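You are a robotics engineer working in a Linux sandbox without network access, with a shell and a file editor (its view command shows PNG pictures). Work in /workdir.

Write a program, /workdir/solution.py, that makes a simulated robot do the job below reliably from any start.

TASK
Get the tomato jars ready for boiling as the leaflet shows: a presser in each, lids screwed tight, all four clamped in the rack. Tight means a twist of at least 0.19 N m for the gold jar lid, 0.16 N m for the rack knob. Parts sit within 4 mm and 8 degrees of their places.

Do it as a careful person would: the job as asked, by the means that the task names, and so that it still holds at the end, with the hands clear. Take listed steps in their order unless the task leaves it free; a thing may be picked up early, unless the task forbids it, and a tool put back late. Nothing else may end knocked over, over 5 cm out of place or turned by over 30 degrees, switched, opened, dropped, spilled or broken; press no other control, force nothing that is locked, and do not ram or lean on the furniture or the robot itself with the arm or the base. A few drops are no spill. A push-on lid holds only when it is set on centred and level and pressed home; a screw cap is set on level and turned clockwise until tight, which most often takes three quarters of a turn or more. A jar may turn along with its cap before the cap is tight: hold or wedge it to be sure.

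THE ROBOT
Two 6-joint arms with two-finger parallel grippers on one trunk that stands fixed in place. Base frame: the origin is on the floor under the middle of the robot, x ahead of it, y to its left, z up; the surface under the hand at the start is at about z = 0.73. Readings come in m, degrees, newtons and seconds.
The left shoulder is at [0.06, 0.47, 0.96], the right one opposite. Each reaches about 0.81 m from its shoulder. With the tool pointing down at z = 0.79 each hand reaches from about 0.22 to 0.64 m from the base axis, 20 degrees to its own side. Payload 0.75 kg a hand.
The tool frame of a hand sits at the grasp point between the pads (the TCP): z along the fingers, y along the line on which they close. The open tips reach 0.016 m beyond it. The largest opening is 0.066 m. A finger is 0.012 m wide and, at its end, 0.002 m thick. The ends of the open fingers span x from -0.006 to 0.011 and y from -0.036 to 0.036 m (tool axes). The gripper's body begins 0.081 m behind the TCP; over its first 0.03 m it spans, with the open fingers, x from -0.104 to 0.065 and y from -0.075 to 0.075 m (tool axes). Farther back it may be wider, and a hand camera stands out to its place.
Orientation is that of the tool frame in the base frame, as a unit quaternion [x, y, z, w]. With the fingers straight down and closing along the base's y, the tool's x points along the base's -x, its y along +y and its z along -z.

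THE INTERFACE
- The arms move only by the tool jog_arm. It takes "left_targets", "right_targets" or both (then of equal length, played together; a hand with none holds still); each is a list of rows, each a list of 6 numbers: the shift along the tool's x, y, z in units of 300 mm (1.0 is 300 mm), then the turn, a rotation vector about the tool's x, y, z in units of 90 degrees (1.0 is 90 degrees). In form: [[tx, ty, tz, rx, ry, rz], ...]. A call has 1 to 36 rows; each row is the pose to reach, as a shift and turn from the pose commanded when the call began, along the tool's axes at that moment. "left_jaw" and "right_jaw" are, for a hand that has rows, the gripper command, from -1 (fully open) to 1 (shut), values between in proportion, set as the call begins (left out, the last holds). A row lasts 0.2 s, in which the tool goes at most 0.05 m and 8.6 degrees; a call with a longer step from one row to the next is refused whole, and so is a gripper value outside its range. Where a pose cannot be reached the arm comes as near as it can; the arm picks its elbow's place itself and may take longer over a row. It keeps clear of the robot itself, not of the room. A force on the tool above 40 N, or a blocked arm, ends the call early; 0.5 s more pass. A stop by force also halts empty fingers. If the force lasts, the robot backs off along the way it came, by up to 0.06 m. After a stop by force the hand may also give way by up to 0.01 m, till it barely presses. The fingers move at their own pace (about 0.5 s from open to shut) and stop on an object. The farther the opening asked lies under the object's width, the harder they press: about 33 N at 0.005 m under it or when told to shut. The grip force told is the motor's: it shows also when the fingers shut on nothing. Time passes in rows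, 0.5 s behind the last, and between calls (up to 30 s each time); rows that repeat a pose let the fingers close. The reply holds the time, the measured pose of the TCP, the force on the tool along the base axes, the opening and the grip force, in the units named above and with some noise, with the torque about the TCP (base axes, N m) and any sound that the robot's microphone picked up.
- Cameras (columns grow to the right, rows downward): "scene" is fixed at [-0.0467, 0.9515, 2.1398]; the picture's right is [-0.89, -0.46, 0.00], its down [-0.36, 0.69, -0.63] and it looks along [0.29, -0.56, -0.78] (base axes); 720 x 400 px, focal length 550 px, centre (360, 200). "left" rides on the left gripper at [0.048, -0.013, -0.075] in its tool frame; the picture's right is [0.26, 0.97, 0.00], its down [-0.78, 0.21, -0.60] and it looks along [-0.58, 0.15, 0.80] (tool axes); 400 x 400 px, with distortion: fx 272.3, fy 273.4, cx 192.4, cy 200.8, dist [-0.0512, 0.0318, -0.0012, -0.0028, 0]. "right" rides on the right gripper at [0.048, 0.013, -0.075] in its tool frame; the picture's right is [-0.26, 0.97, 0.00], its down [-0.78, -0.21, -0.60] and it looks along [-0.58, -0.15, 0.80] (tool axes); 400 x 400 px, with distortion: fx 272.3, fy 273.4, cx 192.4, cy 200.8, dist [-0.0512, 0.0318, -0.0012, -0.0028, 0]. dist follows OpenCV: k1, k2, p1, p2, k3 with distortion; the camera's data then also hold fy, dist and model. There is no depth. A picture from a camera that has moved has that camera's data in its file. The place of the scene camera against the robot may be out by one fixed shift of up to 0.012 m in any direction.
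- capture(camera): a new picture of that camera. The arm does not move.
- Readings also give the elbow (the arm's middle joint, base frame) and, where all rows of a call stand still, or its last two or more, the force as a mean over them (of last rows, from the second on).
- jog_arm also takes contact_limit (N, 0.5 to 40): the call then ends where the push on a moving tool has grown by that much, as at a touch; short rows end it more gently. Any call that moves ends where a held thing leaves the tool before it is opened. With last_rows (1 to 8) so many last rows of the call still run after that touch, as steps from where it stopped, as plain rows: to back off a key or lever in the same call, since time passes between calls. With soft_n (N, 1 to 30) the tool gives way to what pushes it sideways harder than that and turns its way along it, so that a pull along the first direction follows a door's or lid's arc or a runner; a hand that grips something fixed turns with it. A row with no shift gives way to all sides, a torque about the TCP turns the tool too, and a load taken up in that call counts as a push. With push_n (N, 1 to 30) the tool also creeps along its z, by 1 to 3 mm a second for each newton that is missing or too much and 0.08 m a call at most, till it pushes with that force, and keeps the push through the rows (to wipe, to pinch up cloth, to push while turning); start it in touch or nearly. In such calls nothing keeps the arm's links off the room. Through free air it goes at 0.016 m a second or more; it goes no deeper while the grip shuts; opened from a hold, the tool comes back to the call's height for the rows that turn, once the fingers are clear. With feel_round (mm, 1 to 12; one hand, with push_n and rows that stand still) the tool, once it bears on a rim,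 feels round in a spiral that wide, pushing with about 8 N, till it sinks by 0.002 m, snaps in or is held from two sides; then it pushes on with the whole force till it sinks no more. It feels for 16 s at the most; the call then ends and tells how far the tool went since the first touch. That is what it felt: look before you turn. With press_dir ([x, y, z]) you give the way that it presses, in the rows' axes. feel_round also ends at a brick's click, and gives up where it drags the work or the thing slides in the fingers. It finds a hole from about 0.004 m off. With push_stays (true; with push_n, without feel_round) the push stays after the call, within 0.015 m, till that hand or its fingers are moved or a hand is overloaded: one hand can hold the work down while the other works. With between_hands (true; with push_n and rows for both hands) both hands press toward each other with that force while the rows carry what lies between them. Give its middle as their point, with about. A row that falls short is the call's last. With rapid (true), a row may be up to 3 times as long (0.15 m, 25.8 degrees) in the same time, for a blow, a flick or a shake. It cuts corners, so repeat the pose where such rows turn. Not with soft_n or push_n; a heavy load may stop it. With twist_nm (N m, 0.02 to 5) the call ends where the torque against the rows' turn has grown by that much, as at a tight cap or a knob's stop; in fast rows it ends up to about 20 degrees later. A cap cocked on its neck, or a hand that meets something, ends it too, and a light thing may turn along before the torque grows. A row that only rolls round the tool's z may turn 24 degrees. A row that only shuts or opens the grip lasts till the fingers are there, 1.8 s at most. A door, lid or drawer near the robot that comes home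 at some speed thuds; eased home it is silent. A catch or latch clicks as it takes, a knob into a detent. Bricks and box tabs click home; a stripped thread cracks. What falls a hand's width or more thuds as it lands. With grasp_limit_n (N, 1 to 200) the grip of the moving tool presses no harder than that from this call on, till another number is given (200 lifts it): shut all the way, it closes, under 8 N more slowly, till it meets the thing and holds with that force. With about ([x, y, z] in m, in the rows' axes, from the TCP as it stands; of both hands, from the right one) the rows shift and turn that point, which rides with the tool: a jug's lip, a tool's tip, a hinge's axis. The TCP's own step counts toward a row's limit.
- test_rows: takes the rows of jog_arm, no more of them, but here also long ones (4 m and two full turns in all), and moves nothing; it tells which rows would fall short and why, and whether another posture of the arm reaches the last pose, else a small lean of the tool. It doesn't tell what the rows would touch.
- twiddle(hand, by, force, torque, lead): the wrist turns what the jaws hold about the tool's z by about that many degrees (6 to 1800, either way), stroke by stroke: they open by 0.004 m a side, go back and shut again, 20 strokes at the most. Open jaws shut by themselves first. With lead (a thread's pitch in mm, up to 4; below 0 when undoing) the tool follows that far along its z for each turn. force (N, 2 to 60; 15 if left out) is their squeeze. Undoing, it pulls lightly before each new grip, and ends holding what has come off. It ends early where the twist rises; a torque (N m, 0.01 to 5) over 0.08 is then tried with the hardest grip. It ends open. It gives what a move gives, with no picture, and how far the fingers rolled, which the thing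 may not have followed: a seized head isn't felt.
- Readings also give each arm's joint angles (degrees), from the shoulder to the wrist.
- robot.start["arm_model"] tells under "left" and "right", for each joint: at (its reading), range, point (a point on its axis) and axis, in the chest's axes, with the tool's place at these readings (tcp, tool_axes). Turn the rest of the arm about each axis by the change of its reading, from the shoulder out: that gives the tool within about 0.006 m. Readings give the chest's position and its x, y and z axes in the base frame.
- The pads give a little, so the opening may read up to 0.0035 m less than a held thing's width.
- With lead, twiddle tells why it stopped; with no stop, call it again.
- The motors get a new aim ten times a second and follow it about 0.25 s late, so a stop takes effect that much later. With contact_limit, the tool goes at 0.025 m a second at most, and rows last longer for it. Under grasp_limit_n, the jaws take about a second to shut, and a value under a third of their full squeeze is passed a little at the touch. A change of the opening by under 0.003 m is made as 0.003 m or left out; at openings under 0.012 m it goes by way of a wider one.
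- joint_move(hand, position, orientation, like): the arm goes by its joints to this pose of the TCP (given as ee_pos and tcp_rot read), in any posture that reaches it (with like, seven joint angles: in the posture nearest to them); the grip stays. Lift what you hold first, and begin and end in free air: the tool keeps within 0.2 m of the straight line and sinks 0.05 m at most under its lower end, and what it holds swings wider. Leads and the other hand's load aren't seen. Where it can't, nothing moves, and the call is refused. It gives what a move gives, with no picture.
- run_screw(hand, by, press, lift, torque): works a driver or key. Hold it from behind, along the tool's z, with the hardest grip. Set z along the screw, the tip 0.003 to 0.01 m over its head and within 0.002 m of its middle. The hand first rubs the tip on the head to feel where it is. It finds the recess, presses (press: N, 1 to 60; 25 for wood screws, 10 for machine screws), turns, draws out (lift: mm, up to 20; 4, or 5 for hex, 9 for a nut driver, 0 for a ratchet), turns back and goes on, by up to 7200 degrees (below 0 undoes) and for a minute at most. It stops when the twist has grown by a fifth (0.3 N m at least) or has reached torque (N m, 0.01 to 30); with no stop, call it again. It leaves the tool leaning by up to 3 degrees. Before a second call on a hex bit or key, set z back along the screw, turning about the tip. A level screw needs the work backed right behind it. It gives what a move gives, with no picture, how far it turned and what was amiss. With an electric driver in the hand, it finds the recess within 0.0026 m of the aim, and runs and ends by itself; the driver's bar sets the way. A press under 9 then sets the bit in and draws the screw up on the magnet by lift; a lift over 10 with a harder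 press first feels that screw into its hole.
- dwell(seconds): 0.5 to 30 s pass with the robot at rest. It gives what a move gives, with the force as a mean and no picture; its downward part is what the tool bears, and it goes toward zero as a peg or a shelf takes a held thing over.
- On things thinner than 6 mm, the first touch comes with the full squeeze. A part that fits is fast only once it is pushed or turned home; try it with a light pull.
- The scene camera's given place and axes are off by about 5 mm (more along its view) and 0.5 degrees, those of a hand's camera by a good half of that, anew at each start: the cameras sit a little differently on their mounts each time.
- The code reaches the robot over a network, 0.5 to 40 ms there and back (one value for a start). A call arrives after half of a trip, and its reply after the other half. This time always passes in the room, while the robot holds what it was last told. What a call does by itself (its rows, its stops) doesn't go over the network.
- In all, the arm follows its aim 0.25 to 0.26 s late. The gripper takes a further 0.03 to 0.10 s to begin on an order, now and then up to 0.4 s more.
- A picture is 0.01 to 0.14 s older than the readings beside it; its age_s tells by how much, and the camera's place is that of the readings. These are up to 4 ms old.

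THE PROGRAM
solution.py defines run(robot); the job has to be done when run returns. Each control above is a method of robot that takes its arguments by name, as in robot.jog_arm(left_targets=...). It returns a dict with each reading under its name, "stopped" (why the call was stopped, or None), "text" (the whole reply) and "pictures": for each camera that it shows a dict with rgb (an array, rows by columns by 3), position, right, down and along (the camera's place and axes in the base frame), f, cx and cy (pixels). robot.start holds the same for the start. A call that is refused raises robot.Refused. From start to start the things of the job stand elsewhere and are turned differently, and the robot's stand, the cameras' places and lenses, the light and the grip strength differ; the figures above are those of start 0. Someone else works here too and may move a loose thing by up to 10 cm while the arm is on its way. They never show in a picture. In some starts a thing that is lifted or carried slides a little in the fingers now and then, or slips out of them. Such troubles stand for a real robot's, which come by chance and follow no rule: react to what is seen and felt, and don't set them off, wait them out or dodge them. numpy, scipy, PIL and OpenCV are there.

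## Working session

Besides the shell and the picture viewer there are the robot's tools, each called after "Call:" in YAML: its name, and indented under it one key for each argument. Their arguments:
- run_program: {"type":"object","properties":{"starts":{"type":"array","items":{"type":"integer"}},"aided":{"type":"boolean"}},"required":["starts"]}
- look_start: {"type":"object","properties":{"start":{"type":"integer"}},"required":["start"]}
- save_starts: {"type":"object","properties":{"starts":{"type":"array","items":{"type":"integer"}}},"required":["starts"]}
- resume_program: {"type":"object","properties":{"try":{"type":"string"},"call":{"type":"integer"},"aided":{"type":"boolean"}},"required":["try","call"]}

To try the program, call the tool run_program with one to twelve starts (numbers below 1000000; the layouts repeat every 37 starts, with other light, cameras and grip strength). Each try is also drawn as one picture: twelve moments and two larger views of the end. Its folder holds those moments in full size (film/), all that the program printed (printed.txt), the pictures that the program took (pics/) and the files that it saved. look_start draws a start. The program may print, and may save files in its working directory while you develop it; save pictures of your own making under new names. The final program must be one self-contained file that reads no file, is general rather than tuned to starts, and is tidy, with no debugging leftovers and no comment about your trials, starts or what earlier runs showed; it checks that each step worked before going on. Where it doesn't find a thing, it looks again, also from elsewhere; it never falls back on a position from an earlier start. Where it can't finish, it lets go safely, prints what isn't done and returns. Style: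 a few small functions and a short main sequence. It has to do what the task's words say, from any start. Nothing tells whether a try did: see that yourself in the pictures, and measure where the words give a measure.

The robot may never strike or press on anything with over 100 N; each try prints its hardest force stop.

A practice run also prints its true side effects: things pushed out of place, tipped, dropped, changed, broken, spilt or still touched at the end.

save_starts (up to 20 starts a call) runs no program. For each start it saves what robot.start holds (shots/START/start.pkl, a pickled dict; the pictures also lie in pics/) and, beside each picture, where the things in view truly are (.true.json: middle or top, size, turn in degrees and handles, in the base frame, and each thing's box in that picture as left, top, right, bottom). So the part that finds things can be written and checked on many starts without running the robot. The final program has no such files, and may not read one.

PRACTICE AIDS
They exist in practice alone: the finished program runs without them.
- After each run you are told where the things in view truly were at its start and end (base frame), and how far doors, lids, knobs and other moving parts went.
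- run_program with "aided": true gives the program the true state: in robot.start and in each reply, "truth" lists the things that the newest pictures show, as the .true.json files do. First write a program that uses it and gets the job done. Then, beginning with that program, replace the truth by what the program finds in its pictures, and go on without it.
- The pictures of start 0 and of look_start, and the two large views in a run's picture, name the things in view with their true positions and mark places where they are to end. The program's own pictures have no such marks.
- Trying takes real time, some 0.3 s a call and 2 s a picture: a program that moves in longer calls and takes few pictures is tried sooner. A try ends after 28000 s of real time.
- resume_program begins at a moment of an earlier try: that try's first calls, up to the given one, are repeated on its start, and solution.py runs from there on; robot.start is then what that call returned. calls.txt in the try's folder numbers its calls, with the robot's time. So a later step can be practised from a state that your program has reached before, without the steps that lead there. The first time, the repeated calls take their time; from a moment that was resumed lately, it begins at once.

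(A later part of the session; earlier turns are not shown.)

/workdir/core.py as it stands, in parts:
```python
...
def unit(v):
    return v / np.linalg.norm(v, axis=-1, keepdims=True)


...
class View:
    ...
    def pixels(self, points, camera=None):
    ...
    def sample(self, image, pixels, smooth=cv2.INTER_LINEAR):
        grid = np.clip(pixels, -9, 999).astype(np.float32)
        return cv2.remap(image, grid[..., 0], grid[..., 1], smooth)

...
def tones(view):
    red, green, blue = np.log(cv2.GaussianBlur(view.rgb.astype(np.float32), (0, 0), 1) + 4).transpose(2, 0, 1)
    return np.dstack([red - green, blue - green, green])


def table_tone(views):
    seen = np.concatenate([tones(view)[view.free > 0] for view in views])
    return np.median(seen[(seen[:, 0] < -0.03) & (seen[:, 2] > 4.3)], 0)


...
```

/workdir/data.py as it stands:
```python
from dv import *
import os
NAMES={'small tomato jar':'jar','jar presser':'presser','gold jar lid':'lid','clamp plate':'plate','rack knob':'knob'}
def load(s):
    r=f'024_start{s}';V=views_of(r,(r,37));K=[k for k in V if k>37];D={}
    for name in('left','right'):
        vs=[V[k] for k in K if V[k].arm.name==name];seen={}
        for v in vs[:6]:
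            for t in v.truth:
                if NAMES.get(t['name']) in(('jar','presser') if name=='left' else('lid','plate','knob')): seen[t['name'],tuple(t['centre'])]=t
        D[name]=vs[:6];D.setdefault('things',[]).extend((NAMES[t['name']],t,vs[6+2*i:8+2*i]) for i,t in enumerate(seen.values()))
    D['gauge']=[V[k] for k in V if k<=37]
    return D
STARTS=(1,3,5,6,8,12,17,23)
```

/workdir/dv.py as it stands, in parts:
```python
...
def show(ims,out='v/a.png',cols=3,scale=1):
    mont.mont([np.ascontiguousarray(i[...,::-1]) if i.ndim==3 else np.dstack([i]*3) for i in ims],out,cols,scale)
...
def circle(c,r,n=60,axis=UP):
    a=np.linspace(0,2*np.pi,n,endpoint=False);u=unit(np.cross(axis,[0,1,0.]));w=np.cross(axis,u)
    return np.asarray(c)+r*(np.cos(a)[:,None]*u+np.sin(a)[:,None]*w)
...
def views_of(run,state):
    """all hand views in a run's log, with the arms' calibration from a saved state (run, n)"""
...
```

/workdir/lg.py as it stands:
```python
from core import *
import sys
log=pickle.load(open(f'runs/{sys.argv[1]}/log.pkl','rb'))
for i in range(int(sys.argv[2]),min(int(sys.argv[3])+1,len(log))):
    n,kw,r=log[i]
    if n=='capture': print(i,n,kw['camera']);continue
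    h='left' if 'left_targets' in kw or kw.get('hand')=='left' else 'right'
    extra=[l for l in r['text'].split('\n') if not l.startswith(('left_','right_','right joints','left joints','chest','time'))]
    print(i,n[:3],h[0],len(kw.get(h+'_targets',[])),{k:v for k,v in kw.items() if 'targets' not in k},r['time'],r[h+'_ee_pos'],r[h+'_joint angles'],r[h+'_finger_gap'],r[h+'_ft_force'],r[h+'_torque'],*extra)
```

```bash
cd /workdir && ls runs | tr '\n' ' '; cat > t25.py <<'EOF'
from dv import *
for run,st in (('012_start0',('014_start0',244)),('014_start0',('014_start0',244)),('019_start0',('014_start0',244)),('020_start0',('014_start0',244)),('021_start0',('014_start0',244))):
    V=views_of(run,st)
    print(run,[(k,v.arm.name[0],int(v.gap*1000),int(v.tool[2,3]*1000)) for k,v in V.items() if v.gap<0.06])
EOF
python t25.py
```

```text
003_start0 004_start0 004_start10 004_start3 005_start0 005_start3 005_start7 005_start9 006_start7 007_start0 008_start0 009_start0 010_start0 011_start0 012_start0 013_start0 014_start0 015_start0 016_start0 017_start0 018_start0 019_start0 020_start0 021_start0 022_start0 023_start0 024_start1 024_start12 024_start17 024_start23 024_start3 024_start5 024_start6 024_start8 012_start0 [(53, 'l', 55, 806), (55, 'l', 55, 836), (58, 'l', 55, 925), (60, 'l', 55, 839), (76, 'l', 55, 806), (78, 'l', 55, 833), (81, 'l', 55, 927), (88, 'l', 55, 838), (103, 'l', 55, 807), (105, 'l', 55, 831), (108, 'l', 55, 926), (111, 'l', 55, 838), (134, 'l', 55, 815), (136, 'l', 55, 829), (139, 'l', 55, 935), (142, 'l', 55, 848)]
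014_start0 [(13, 'l', 10, 910), (15, 'l', 10, 905), (17, 'l', 10, 848), (37, 'l', 10, 905), (39, 'l', 10, 902), (41, 'l', 10, 847), (55, 'l', 10, 913), (57, 'l', 10, 902), (59, 'l', 10, 848), (79, 'l', 10, 904), (81, 'l', 10, 903), (89, 'l', 10, 846), (106, 'r', 54, 907), (108, 'r', 54, 896), (114, 'r', 54, 841), (116, 'r', 54, 831), (118, 'r', 54, 830), (120, 'r', 54, 830), (122, 'r', 54, 829), (124, 'r', 54, 829), (126, 'r', 54, 828), (128, 'r', 54, 828), (130, 'r', 54, 828), (132, 'r', 54, 827)]
019_start0 [(14, 'r', 54, 900), (16, 'r', 54, 897), (20, 'r', 54, 843), (23, 'r', 54, 831), (25, 'r', 54, 828), (35, 'r', 43, 844), (39, 'r', 43, 837), (55, 'r', 54, 906), (57, 'r', 54, 899), (65, 'r', 54, 839), (71, 'r', 54, 829), (73, 'r', 54, 826), (91, 'r', 43, 845), (95, 'r', 43, 837), (113, 'r', 55, 904), (115, 'r', 55, 900), (120, 'r', 55, 843), (122, 'r', 55, 831), (124, 'r', 54, 829), (135, 'r', 44, 848), (142, 'r', 44, 838)]
020_start0 [(13, 'r', 43, 838), (15, 'r', 43, 838), (17, 'r', 43, 837), (19, 'r', 43, 838), (21, 'r', 44, 837), (23, 'r', 44, 837), (25, 'r', 44, 837), (40, 'r', 22, 929), (42, 'r', 22, 927), (47, 'r', 22, 879), (49, 'r', 22, 841), (51, 'r', 22, 841)]
021_start0 [(15, 'r', 33, 949), (17, 'r', 33, 917), (21, 'r', 33, 881), (23, 'r', 33, 875), (26, 'r', 33, 871), (28, 'r', 33, 871), (30, 'r', 33, 871), (32, 'r', 33, 870), (34, 'r', 33, 870), (36, 'r', 33, 870), (38, 'r', 33, 870), (40, 'r', 33, 870), (42, 'r', 33, 870)]
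```

```bash
cd /workdir && cat > t25.py <<'EOF'
from dv import *
st=('014_start0',244);ims=[]
for run,ns in (('012_start0',(60,88,111,142)),('014_start0',(17,89,108,114)),('019_start0',(57,120)),('020_start0',(42,47)),('021_start0',(17,21,23))):
    V=views_of(run,st)
    ims+=[V[n].rgb for n in ns]
show(ims,cols=5)
EOF
python t25.py
```

```text
(no output)
```

View /workdir/v/a.png

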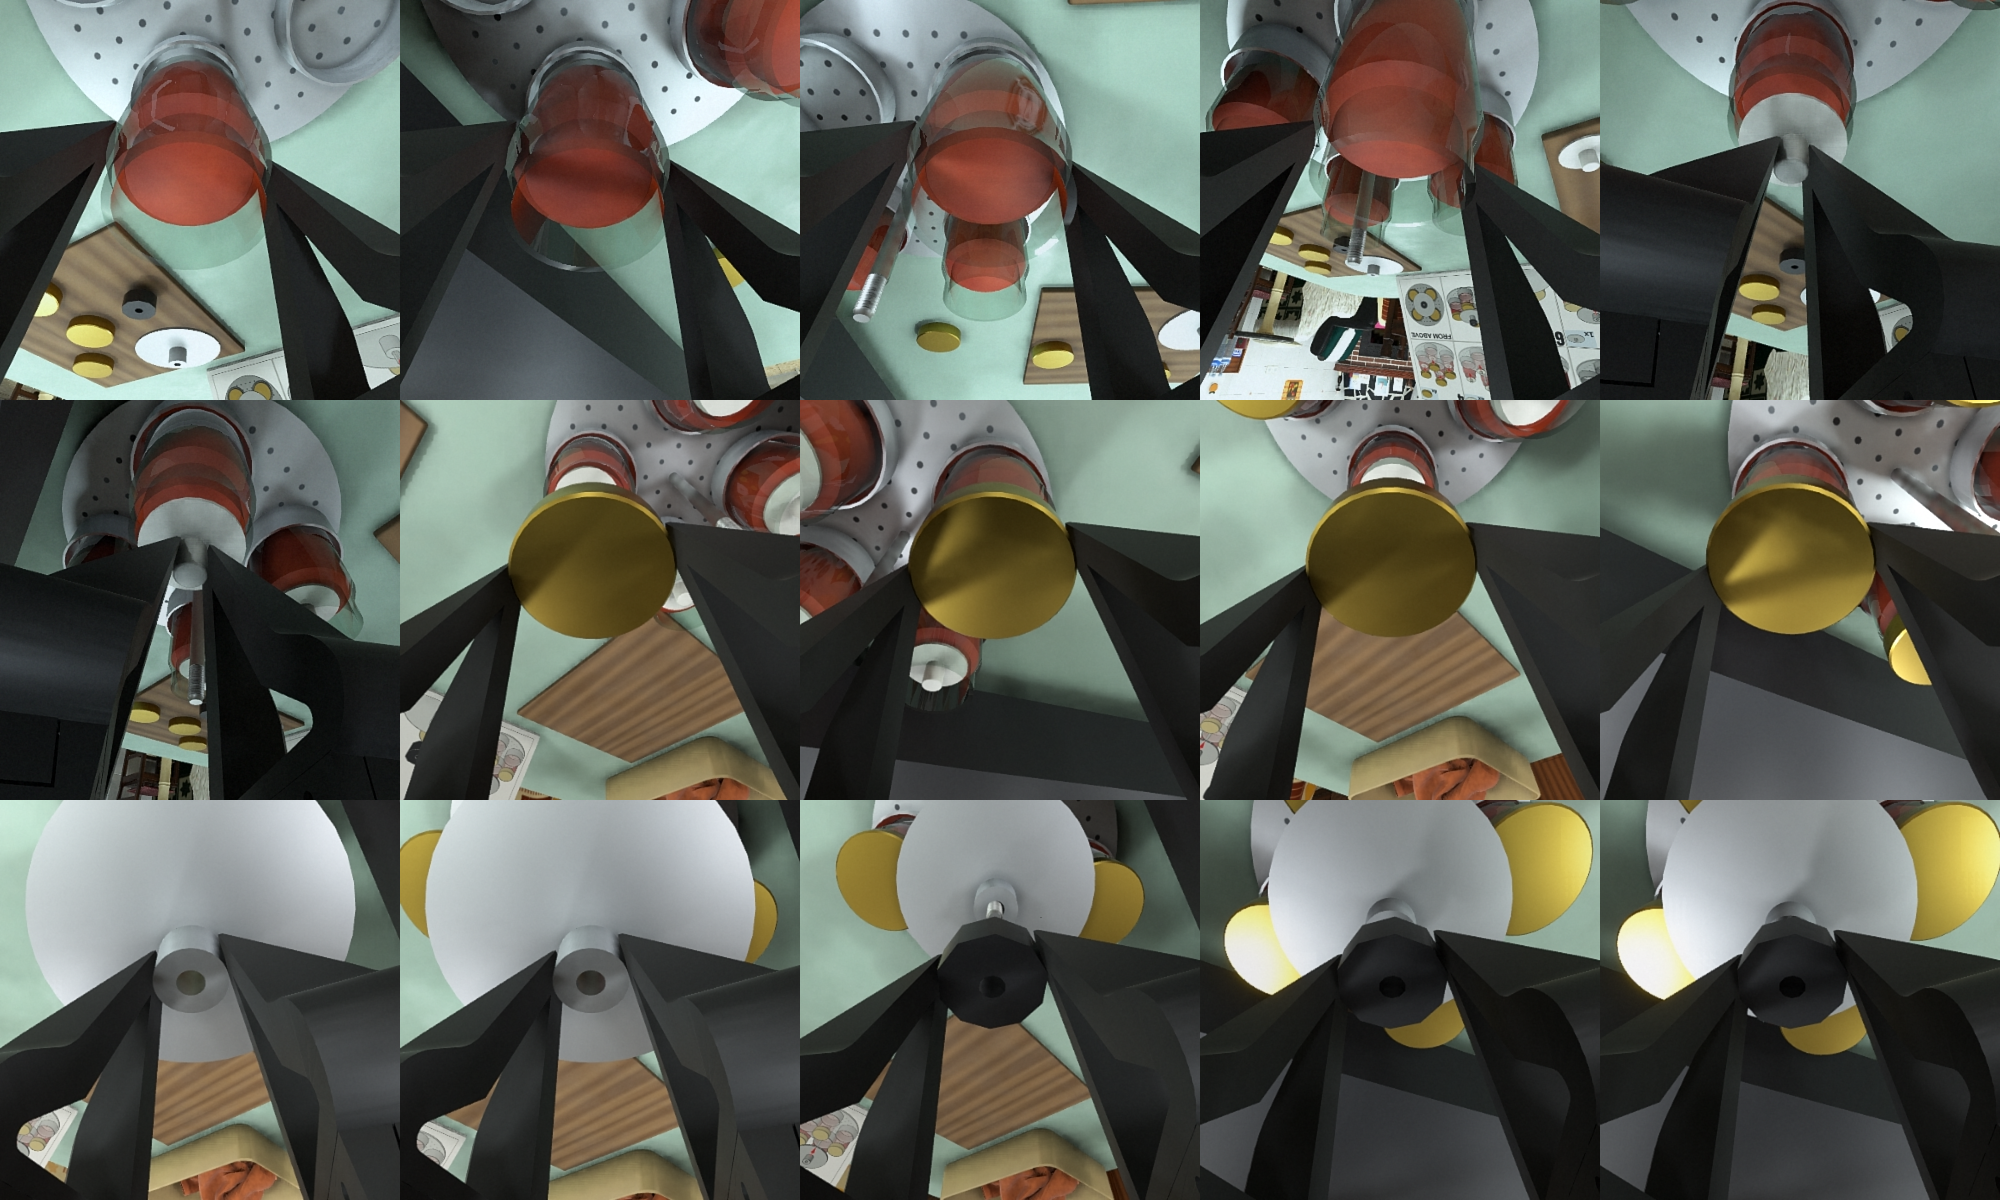

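```bash
cd /workdir && ls runs/024_start1 && cat > t26.py <<'EOF'
import pickle,glob,numpy as np,json
for r in sorted(glob.glob('runs/*/log.pkl')):
    log=pickle.load(open(r,'rb'));last=None
    for i,(n,k,x) in enumerate(log):
        if x.get('pictures') and 'truth' in x:
            t=[t for t in x['truth'] if t['name']=='boiling rack']
            if t:
                c=np.array(t[0]['centre'])
                if last is not None and np.linalg.norm(c-last[1])>0.015: print(r,last[0],i,last[1],c,last[2],t[0]['yaw'])
                last=i,c,t[0]['yaw']
d=json.load(open('shots/0/pics/000_scene.true.json')) if glob.glob('shots/0/pics/000_scene.true.json') else None
print(glob.glob('shots/0/*')+glob.glob('shots/0/pics/*'))
print(d if d is None else [(t['name'],t['size']) for t in (d if isinstance(d,list) else d['things'])])
EOF
python t26.py
```

```text
calls.txt
film
film.png
log.pkl
pics
printed.txt
solution.py
state_37.pklTraceback (most recent call last):
  File "/workdir/t26.py", line 4, in <module>
    for i,(n,k,x) in enumerate(log):
          ^^^^^^^
ValueError: too many values to unpack (expected 3)
```

```bash
cd /workdir && sed -i "s/^    log=pickle.load(open(r,'rb'));last=None/    log=pickle.load(open(r,'rb'));last=None\n    if not isinstance(log,list) or len(log[0])!=3: continue/" t26.py && python t26.py
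```

```text
runs/009_start0/log.pkl 17 19 [ 0.456 -0.041  0.794] [ 0.455 -0.042  0.811] -93.0 -94.0
runs/009_start0/log.pkl 22 24 [ 0.457 -0.041  0.817] [ 0.282 -0.008  0.817] -93.0 -93.0
runs/009_start0/log.pkl 24 28 [ 0.282 -0.008  0.817] [ 0.281 -0.005  0.794] -93.0 -93.0
runs/009_start0/log.pkl 32 34 [ 0.281 -0.005  0.794] [0.265 0.049 0.794] -93.0 -100.0
runs/010_start0/log.pkl 32 43 [ 0.456 -0.041  0.794] [ 0.283 -0.005  0.794] -93.0 -92.0
runs/011_start0/log.pkl 32 44 [ 0.456 -0.041  0.794] [ 0.282 -0.005  0.794] -93.0 -93.0
runs/012_start0/log.pkl 32 45 [ 0.456 -0.041  0.794] [ 0.282 -0.005  0.794] -93.0 -93.0
['shots/0/start.pkl', 'shots/0/pics', 'shots/0/pics/000_scene.png', 'shots/0/pics/000_left.json', 'shots/0/pics/000_left.png', 'shots/0/pics/000_scene.json', 'shots/0/pics/000_scene.true.json', 'shots/0/pics/000_right.true.json', 'shots/0/pics/000_right.png', 'shots/0/pics/000_left.true.json', 'shots/0/pics/000_right.json']
[('boiling rack', [0.204, 0.204, 0.127]), ('small tomato jar', [0.057, 0.057, 0.082]), ('jar presser', [0.04, 0.04, 0.017]), ('small tomato jar', [0.057, 0.057, 0.082]), ('jar presser', [0.04, 0.04, 0.017]), ('small tomato jar', [0.057, 0.057, 0.082]), ('jar presser', [0.04, 0.04, 0.017]), ('small tomato jar', [0.057, 0.057, 0.082]), ('jar presser', [0.04, 0.04, 0.017]), ('clamp plate', [0.116, 0.11, 0.021]), ('gold jar lid', [0.056, 0.056, 0.012]), ('gold jar lid', [0.056, 0.056, 0.012]), ('gold jar lid', [0.056, 0.056, 0.012]), ('gold jar lid', [0.056, 0.056, 0.012]), ('rack knob', [0.036, 0.034, 0.02]), ('tomato jar board', [0.26, 0.28, 0.008])]
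```

```bash
cd /workdir && python lg.py 009_start0 26 40 | cut -c1-260; cat runs/009_start0/printed.txt | tail -20 | cut -c1-250
```

```text
26 jog r 3 {'right_jaw': -1.0} 43.5 [0.2801, -0.0098, 0.8362] [62.8, 39.1, 0.0, 74.4, 4.5, 66.8, 13.0] 0.066 [-2.8, -5.4, -0.3] [0.07, -0.13, -0.12]
27 jog r 7 {} 45.4 [0.2809, -0.0111, 0.9425] [62.5, 32.0, 0.0, 65.9, 4.6, 81.4, 12.4] 0.066 [-1.3, -0.8, -5.0] [0.07, -0.11, -0.02]
28 capture scene
29 jog r 7 {} 47.4 [0.2523, -0.0655, 0.9362] [62.6, 20.6, 0.0, 85.7, 4.7, 74.2, -4.5] 0.066 [6.7, 12.6, 0.6] [-0.1, 0.09, -0.13]
30 capture right
31 jog r 18 {} 51.7 [0.2721, -0.0085, 0.9374] [58.7, 39.3, 0.0, 56.2, 17.2, 93.5, 51.2] 0.066 [-9.4, -16.0, -3.1] [0.12, -0.13, 0.11]
32 capture right
33 jog r 12 {} 54.7 [0.2163, -0.1087, 0.9333] [61.4, 1.7, 0.0, 115.5, 14.2, 46.9, 22.4] 0.066 [5.6, 9.3, -0.2] [-0.16, 0.09, -0.03]
34 capture right
35 jog r 12 {} 57.8 [0.2082, -0.0995, 0.9264] [66.7, 2.0, 0.0, 116.4, 4.4, 42.7, -4.5] 0.066 [1.3, 0.8, 4.5] [-0.13, 0.17, -0.16]
36 capture right
37 jog r 11 {} 60.6 [0.236, -0.0737, 0.9287] [67.6, 9.2, 0.0, 105.7, -4.4, 49.3, -32.4] 0.066 [-4.1, -8.6, -1.5] [0.04, 0.1, -0.18]
38 capture right
39 jog r 12 {} 63.7 [0.2816, 0.023, 0.9351] [67.1, 46.9, 0.0, 40.9, -3.6, 97.7, -61.1] 0.066 [-8.0, -16.3, -2.6] [0.07, 0.03, -0.1]
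40 capture right
21 lift [456.25 -41.86 849.37] gap 7.4 33.1 F [-0.7, 0.4, -13.1] T [0.17, 0.02, 0.06] []
[{'name': 'boiling rack', 'centre': [0.457, -0.041, 0.817], 'size': [0.204, 0.204, 0.127], 'yaw': -93.0, 'tilt': 0, 'foot_top_z': [0.753, 0.881]}]
23 carry [281.16  -8.38 849.26] gap 7.4 33.1 F [10.6, 17.9, -9.8] T [-0.04, 0.19, 0.13] []
[{'name': 'boiling rack', 'centre': [0.282, -0.008, 0.817], 'size': [0.204, 0.204, 0.127], 'yaw': -93.0, 'tilt': 1, 'foot_top_z': [0.751, 0.882]}]
25 down [280.43  -5.92 829.41] gap 7.4 33.2 F [0.0, 1.5, -2.0] T [-0.15, 0.04, -0.14] []
26 open [279.54  -6.19 829.27] gap 66.0 0.1 F [-2.12, -4.47, -0.27] T [0.07, -0.13, -0.12] []
{'name': 'boiling rack', 'centre': [0.281, -0.005, 0.794], 'size': [0.204, 0.204, 0.127], 'yaw': -93.0, 'tilt': 0, 'foot_top_z': [0.73, 0.857]}
[-6.67  0.51 -0.17 -4.24 -0.59  4.57 -0.41 -0.98  2.19 -0.12 -0.17  0.06 -2.88 -0.06 -0.29] [42.67 26.75  0.  ]
Traceback (most recent call last):
  File "solution.py", line 539, in run
    try: main(tape)
         ~~~~^^^^^^
  File "solution.py", line 579, in main
    rack=gauge_rack(L,mid,ANG);print(L.errors,(rack[:3,3]-mid)*1000);align(L,rack,t)
  File "solution.py", line 485, in gauge_rack
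    arm.move(reachable_viewpoint(arm, middle, swing, lean, side), within=0.02)
             ~~~~~~~~~~~~~~~~~~~^^^^^^^^^^^^^^^^^^^^^^^^^^^^^^^^
  File "solution.py", line 478, in reachable_viewpoint
    raise Trouble(f"the {arm.name} arm cannot look there")
<run_path>.Trouble: the left arm cannot look there
```

```bash
cd /workdir && cat > t27.py <<'EOF'
from data import *
ims=[]
for s in (1,3,5,6,8,12,17,23):
    D=load(s);acc=0;W=0
    M=np.stack(np.meshgrid(np.arange(0.85,0.1,-0.002),np.arange(0.75,-0.65,-0.002),indexing='ij'),-1)
    P=np.dstack([M,np.full(M.shape[:2],0.735)]);best=np.zeros(M.shape[:2]);im=np.zeros((*M.shape[:2],3),np.uint8)
    for v in D['left']+D['right']:
        px=v.pixels(P);w=v.sample(v.free,px,cv2.INTER_NEAREST)*unit(v.camera[:3,3]-P)[...,2]
        c=v.sample(v.rgb,px);im[w>best]=c[w>best];best=np.maximum(best,w)
    for x in np.arange(0.2,0.81,0.1):
        for y in np.arange(-0.6,0.71,0.1): cv2.circle(im,(int((0.75-y)/0.002),int((0.85-x)/0.002)),1 if abs(y)>0.01 else 2,(0,0,255),-1)
    cv2.putText(im,str(s),(5,20),0,0.7,(255,255,0),2);ims.append(im)
show(ims,cols=3,scale=0.95)
EOF
python t27.py
```

```text
(no output)
```

View /workdir/v/a.png

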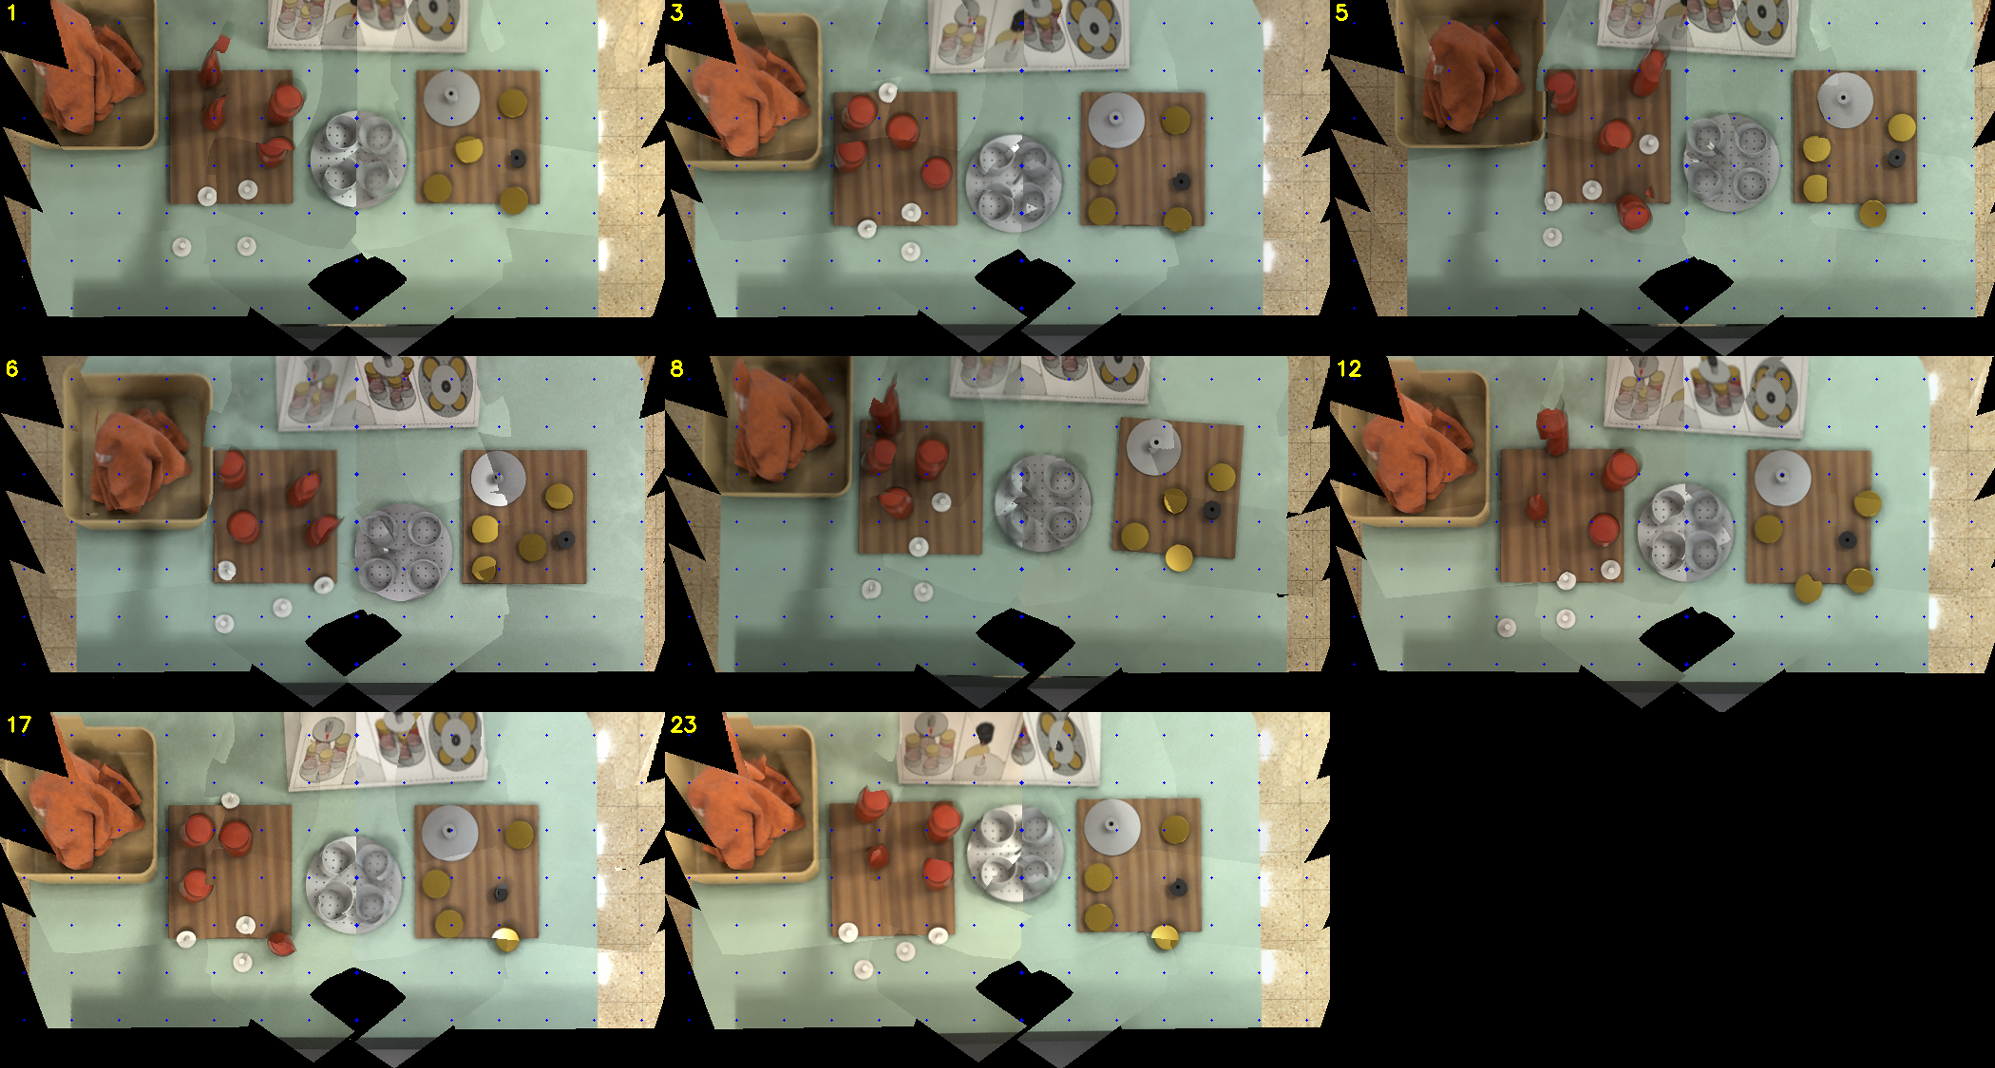

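```bash
cd /workdir && cat > t28.py <<'EOF'
from data import *
ims=[]
D=load(5)
for z in (0.78,0.80,0.82,0.84,0.86,0.88):
    M=np.stack(np.meshgrid(np.arange(0.8,0.45,-0.001),np.arange(0.5,0.2,-0.001),indexing='ij'),-1)
    P=np.dstack([M,np.full(M.shape[:2],z)]);acc=0;W=0
    for v in D['left']:
        px=v.pixels(P);w=v.sample(v.free,px,cv2.INTER_NEAREST)[...,None].astype(float)
        acc=acc+v.sample(v.rgb,px)*w;W=W+w
    im=np.uint8(np.clip(1.4*acc/(W+1e-6),0,255));cv2.putText(im,str(z),(5,20),0,0.7,(255,255,0),2);ims.append(im)
for v in D['left']: ims.append(cv2.resize(v.rgb,(300,350)))
show(ims,cols=6)
EOF
python t28.py
```

```text
(no output)
```

View /workdir/v/a.png

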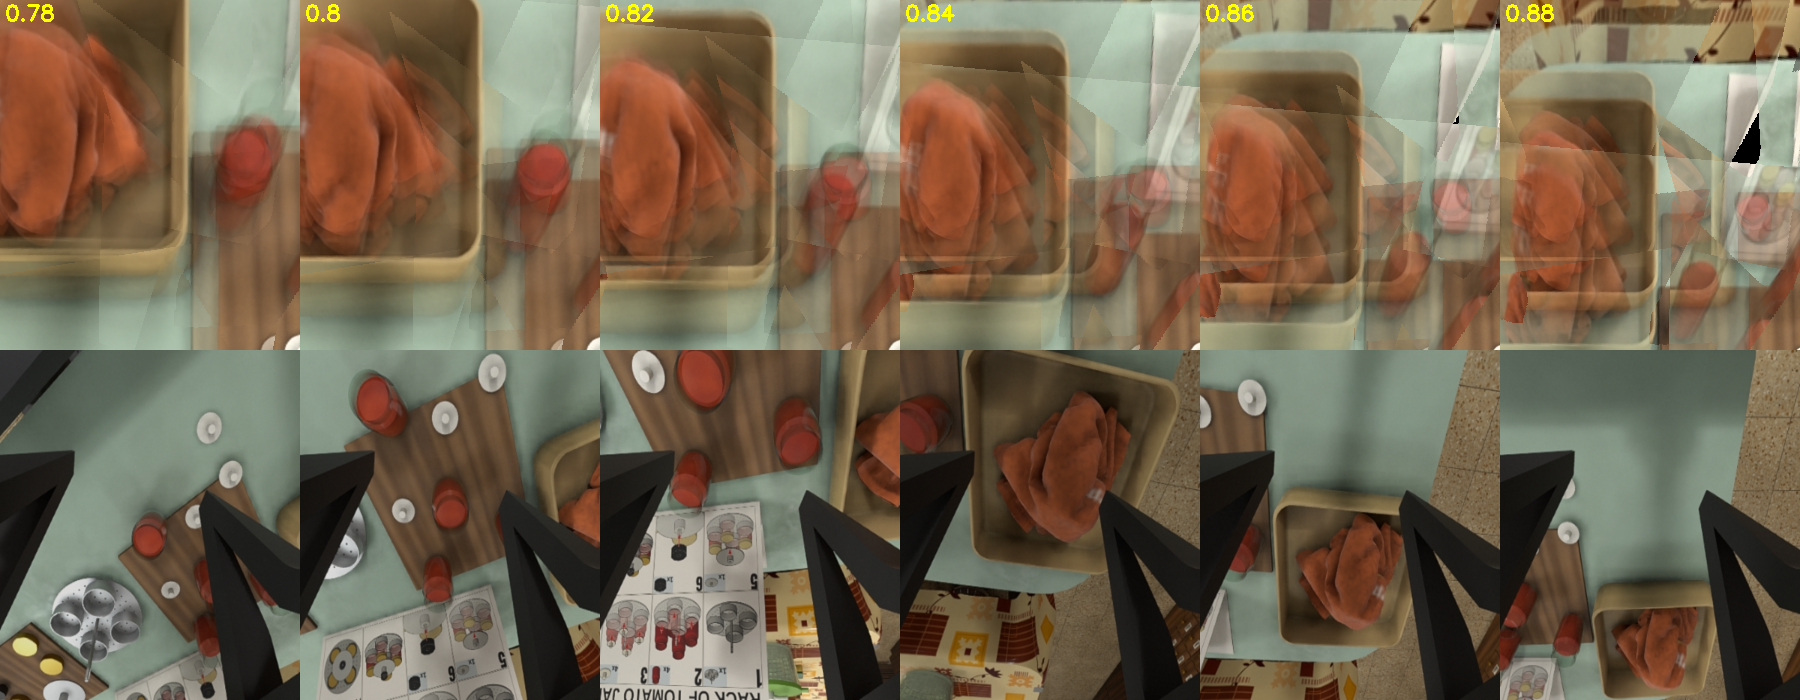

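```bash
cd /workdir && cat > t29.py <<'EOF'
from data import *
ims=[];ims2=[]
for s in STARTS:
    D=load(s)
    for a in('left','right'): D[a][0].arm.table_tone=table_tone(D[a])
    t=np.concatenate([(tones(v)-v.arm.table_tone)[v.free>0] for v in D['left']])
    H=np.histogram2d(t[:,1],t[:,0],bins=(260,260),range=((-1,0.3),(-0.2,1.1)))[0]
    im=np.uint8(np.clip(np.log(H+1)*35,0,255));im=np.dstack([im]*3)
    for x in np.arange(-0.2,1.1,0.2):
        for y in np.arange(-1,0.3,0.2): cv2.circle(im,(int((x+0.2)*200+.5),int((y+1)*200+.5)),1,(255,0,0),-1)
    ims.append(im)
show(ims,cols=4,scale=1.5)
EOF
python t29.py
```

```text
(no output)
```

View /workdir/v/a.png

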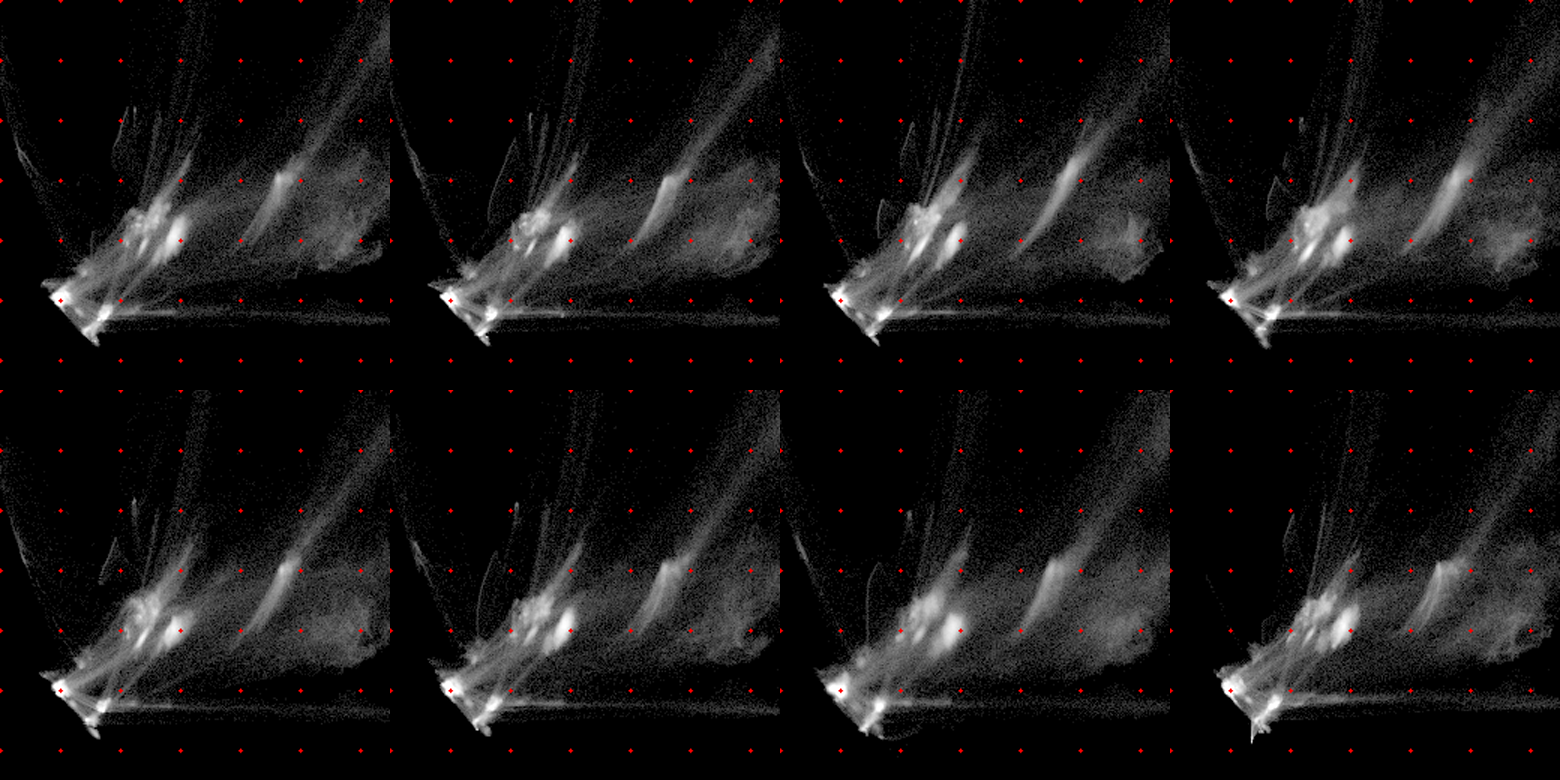

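```bash
cd /workdir && for r in 019 020 021 022 023; do echo "== $r"; awk '/^def main/{p=1} p' runs/${r}_start0/solution.py | cut -c1-220; done | head -130
```

```text
== 019
def main(robot):
    L,R=load_state(robot,'018_start0',289)
    R.read(robot.start);q0=R.q.copy();R.command=q0+R.sag(q0)-R.sag(q0)/2.1*8.5
    def both(cup): 
        a,b=[near(truths(robot,n),cup+[0,0,0.08]) for n in('gold jar lid','small tomato jar')];print('    ',a['centre'],a['yaw'],a['tilt'],b['centre'],b['yaw'],'rel',(a['yaw']-b['yaw'])%360)
    press(R,0);rep('eased',R)
    R.move(shifted(R.pose,[0,0,0.08]),within=0.01,gap=FULL_GAP);roll_to(R,0);park(R)
    lids=[t for t in T(robot,'gold jar lid') if t['centre'][2]<0.8];C=cups(truths(robot,'boiling rack')[0])
    for t,cup in zip(lids,C[1:]):
        c=np.array(t['centre'])
        rot=pointing(heading(c-R.shoulder));g=pose(c+[0,0,0.0115]-rot[:,0]*0.001,rot)
        R.move(shifted(g,[0,0,0.12]),within=0.01,gap=FULL_GAP);R.look()
        R.move(shifted(g,[0,0,0.03]),within=0.001);R.look()
        R.move(g,within=0.001,speed=0.01)
        R.grip(0);rep('grip',R);h=R.pose[2,3]-c[2]
        R.move(shifted(g,[0,0,0.15]),within=0.01);R.look()
        d=pose(cup+[0,0,0.081+h],pointing(heading(cup-R.shoulder)))
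        R.move(shifted(d,[0,0,0.07]),within=0.01);R.look()
        roll_to(R,-160);d=rolled(R,d,-160)
        R.move(shifted(d,[0,0,0.012]),within=0.0008,speed=0.012);R.look();both(cup)
        R.glide(shifted(R.pose,[0,0,d[2,3]-0.002-R.pose[2,3]]),speed=0.004);rep('down',R)
        press(R,9);rep('pressed',R);R.look();both(cup)
        twist(R,320,10,twist_nm=0.2);rep('run %.0f'%R.q[5],R);R.look();both(cup)
        press(R,0);R.grip(FULL_GAP);rep('open',R)
        top=R.pose[2,3]-h+0.006;g=pose([*R.pose[:2,3],top+0.016],R.pose[:3,:3])
        R.move(shifted(g,[0,0,0.012]),within=0.003,speed=0.01);R.grip(0.044)
        roll_to(R,-150);g=rolled(R,pose(g[:3,3],d[:3,:3]),-150)
        R.move(shifted(g,[0,0,0.007]),within=0.0008,speed=0.005);R.look()
        R.glide(shifted(g,[0,0,-0.001]),speed=0.003);rep('on',R)
        press(R,32);rep('pressed',R)
        twist(R,140,4,twist_nm=0.25);rep('tight %.0f'%R.q[5],R);R.look();both(cup)
        R.jog(np.zeros((4,6)));rep('rest',R)
        press(R,0)
        R.move(shifted(R.pose,[0,0,0.07]),within=0.01);R.grip(FULL_GAP);roll_to(R,0);R.look()
    park(R);save_state(robot,L,R);print('state',robot.n,main.base)
    for name in('clamp plate','rack knob'):
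        c=np.array(T(robot,name)[0]['centre'])
        for dist in(0.25,0.15):
            R.move(reachable_viewpoint(R,c,distance=dist,lowest=0.8),within=0.01);R.look()
        park(R)
== 020
def main(robot):
    L,R=load_state(robot,'019_start0',438)
    R.read(robot.start);R.command=R.q+R.sag(R.q)
    def tr(name,p): 
        a=near(truths(robot,name),p);return a['centre'],a['yaw'],a['tilt']
    def both(cup): 
        a,b=[near(truths(robot,n),cup+[0,0,0.08]) for n in('gold jar lid','small tomato jar')];print('    rel',(a['yaw']-b['yaw'])%360,b['yaw'])
    cup=np.array([0.24,0.044,0.738])
    g=pose(cup+[0,0,0.1],pointing(heading(cup-R.shoulder)))
    R.move(shifted(g,[0,0,0.07]),within=0.01);R.grip(0.044);roll_to(R,-160)
    for k in range(3): twist(R,3,3,hold=2);print('free',R.reply['right_torque'])
    g=rolled(R,g,R.q[5])
    R.move(shifted(g,[0,0,0.007]),within=0.0008,speed=0.01)
    R.glide(shifted(g,[0,0,-0.001]),speed=0.003);press(R,33);rep('pressed',R)
    for k in range(7):
        twist(R,20,5,hold=3);rep('step',R);R.look();both(cup)
    press(R,0);R.move(shifted(R.pose,[0,0,0.07]),within=0.01);R.grip(FULL_GAP);roll_to(R,0);park(R)
    c=np.array([0.5942,-0.2512,0.738]);post=np.array([*T(robot,'boiling rack')[0]['centre'][:2],0.857])
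    rot=pointing(heading(c-R.shoulder));g=pose(c+[0,0,0.022]-rot[:,0]*0.002,rot)
    R.move(shifted(g,[0,0,0.12]),within=0.01)
    R.move(shifted(g,[0,0,0.035]),within=0.001);R.look()
    R.move(g,within=0.001,speed=0.01,gap=0.045);R.grip(0);rep('grip',R);held=np.linalg.inv(R.pose)@pose(c,rot)
    R.move(shifted(g,[0,0,0.17]),within=0.01);R.look();rep('lifted',R);print(tr('clamp plate',c))
    d=pose(post+[0.0015,0,0],pointing(heading(post-R.shoulder)))@np.linalg.inv(held)
    R.move(shifted(d,[0,0,0.05]),within=0.01);R.look()
    R.move(shifted(d,[0,0,0.004]),within=0.0005,speed=0.01);R.look();rep('over',R);print(tr('clamp plate',post),post)
    save_state(robot,L,R);print('state',robot.n,main.base)
    R.jog(np.zeros((10,6)),push_n=8,feel_round=4);rep('felt',R);R.look();print(tr('clamp plate',post),tr('boiling rack',post))
    R.jog(np.zeros((15,6)),push_n=6);rep('push',R);R.look();print(tr('clamp plate',post),tr('boiling rack',post))
== 021
def main(robot):
    L,R=load_state(robot,'020_start0',485)
    R.read(robot.start)
    def tr(name,p): 
        a=near(truths(robot,name),p);return a['centre'],a['yaw'],a['tilt']
    R.command=R.q+R.sag(R.q);press(R,0);R.command=R.q+R.sag(R.q);R.grip(0.045)
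    R.move(shifted(R.pose,[0,0,0.09]),within=0.01);R.grip(FULL_GAP);R.look();park(R)
    c=np.array([0.4679,-0.2107,0.738]);post=np.array([*T(robot,'boiling rack')[0]['centre'][:2],0.857]);print(tr('clamp plate',post))
    yaw=heading(c-R.shoulder);yaw+=(-93-yaw+18)%36-18
    rot=pointing(yaw);g=pose(c+[0,0,0.021]-rot[:,0]*0.001,rot)
    R.move(shifted(g,[0,0,0.12]),within=0.01)
    R.move(shifted(g,[0,0,0.035]),within=0.001);R.look()
    R.move(g,within=0.001,speed=0.01,gap=0.055);R.grip(0);rep('grip',R);held=np.linalg.inv(R.pose)@pose(c,rot)
    R.move(shifted(g,[0,0,0.19]),within=0.01);R.look();rep('lifted',R);print(tr('rack knob',c))
    d=pose(post,pointing(heading(post-R.shoulder)))
    R.move(shifted(d@np.linalg.inv(held),[0,0,0.04]),within=0.01);R.look()
    roll_to(R,-160);d=rolled(R,d,-160)@np.linalg.inv(held)
    R.move(shifted(d,[0,0,0.004]),within=0.0005,speed=0.01);R.look();rep('over',R);print(tr('rack knob',post),post)
    save_state(robot,L,R);print('state',robot.n,main.base)
    R.glide(shifted(R.pose,[0,0,-0.006]),speed=0.003);rep('down',R);R.look();print(tr('rack knob',post))
    press(R,8);rep('pressed',R);R.look();print(tr('rack knob',post))
    for k in range(8):
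        twist(R,40,8,hold=2);rep('turn',R);R.look();print('    ',tr('rack knob',post),tr('boiling rack',post))
        if R.reply['right_torque'][2]>0.4: break
== 022
def main(robot):
    L,R=load_state(robot,'021_start0',506)
    R.read(robot.start);post=np.array([0.282,-0.005,0.857])
    def tr(name,p): 
        a=near(truths(robot,name),p);return a['centre'],a['yaw'],a['tilt']
    R.command=R.q+R.sag(R.q);press(R,0);R.command=R.q+R.sag(R.q)
    total=320
    for s in range(9):
        R.grip(0.048);twist(R,-324,18);R.grip(0);press(R,5);rep('regrip',R)
        if R.pose[2,3]>0.8645:
            st=twist(R,324,12,twist_nm=0.15);total+=324;rep('stroke %d %.0f'%(total,R.q[5]),R);R.look();print('    ',tr('rack knob',post),tr('boiling rack',post))
            if st: break
        else:
            for k in range(18):
                st=twist(R,18,6,hold=2,twist_nm=0.15);total+=18;R.look();print(total,'%.2f'%(R.pose[2,3]*1000),R.reply['right_torque'][2],R.gap,st,tr('rack knob',post),tr('boiling rack',post)[1],tr('clamp plate',post)[1]
                if st or R.reply['right_torque'][2]>0.42: return
        press(R,0)
== 023
def main(robot):
    L,R=load_state(robot,'019_start0',438)
    R.read(robot.start);R.command=R.q+R.sag(R.q);L.read(robot.start)
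    cup=np.array([0.24,0.044,0.738]);air=np.array([0.36,-0.03,1.0])
    def both(p): 
        a,b=[near(truths(robot,n),p) for n in('gold jar lid','small tomato jar')];return 'rel',(a['yaw']-b['yaw'])%360,b['yaw'],b['centre'],b['tilt']
    rot=pointing(heading(cup-R.shoulder));g=pose(cup+[0,0,0.078+0.008]-rot[:,0]*0.001,rot)
    R.move(shifted(g,[0,0,0.09]),within=0.01)
    R.move(shifted(g,[0,0,0.03]),within=0.001);R.move(g,within=0.001,speed=0.01);R.grip(0);rep('grip',R)
    R.move(shifted(g,[0,0,0.15]),within=0.01,speed=0.015)

    R.move(pose(air,pointing(110)),within=0.002);rep('air',R);print(R.q);R.look();print(both(air))
    body=air-[0,0,0.066];rot=pointing(90,-85);h=pose(body-rot[:,2]*0.006-rot[:,0]*0.003,rot)
    L.move(pose([0.33,0.25,1.0],pointing(60)),within=0.02)
    L.move(shifted(h,[0,0.1,0]),within=0.003);print(L.q);L.look()
```

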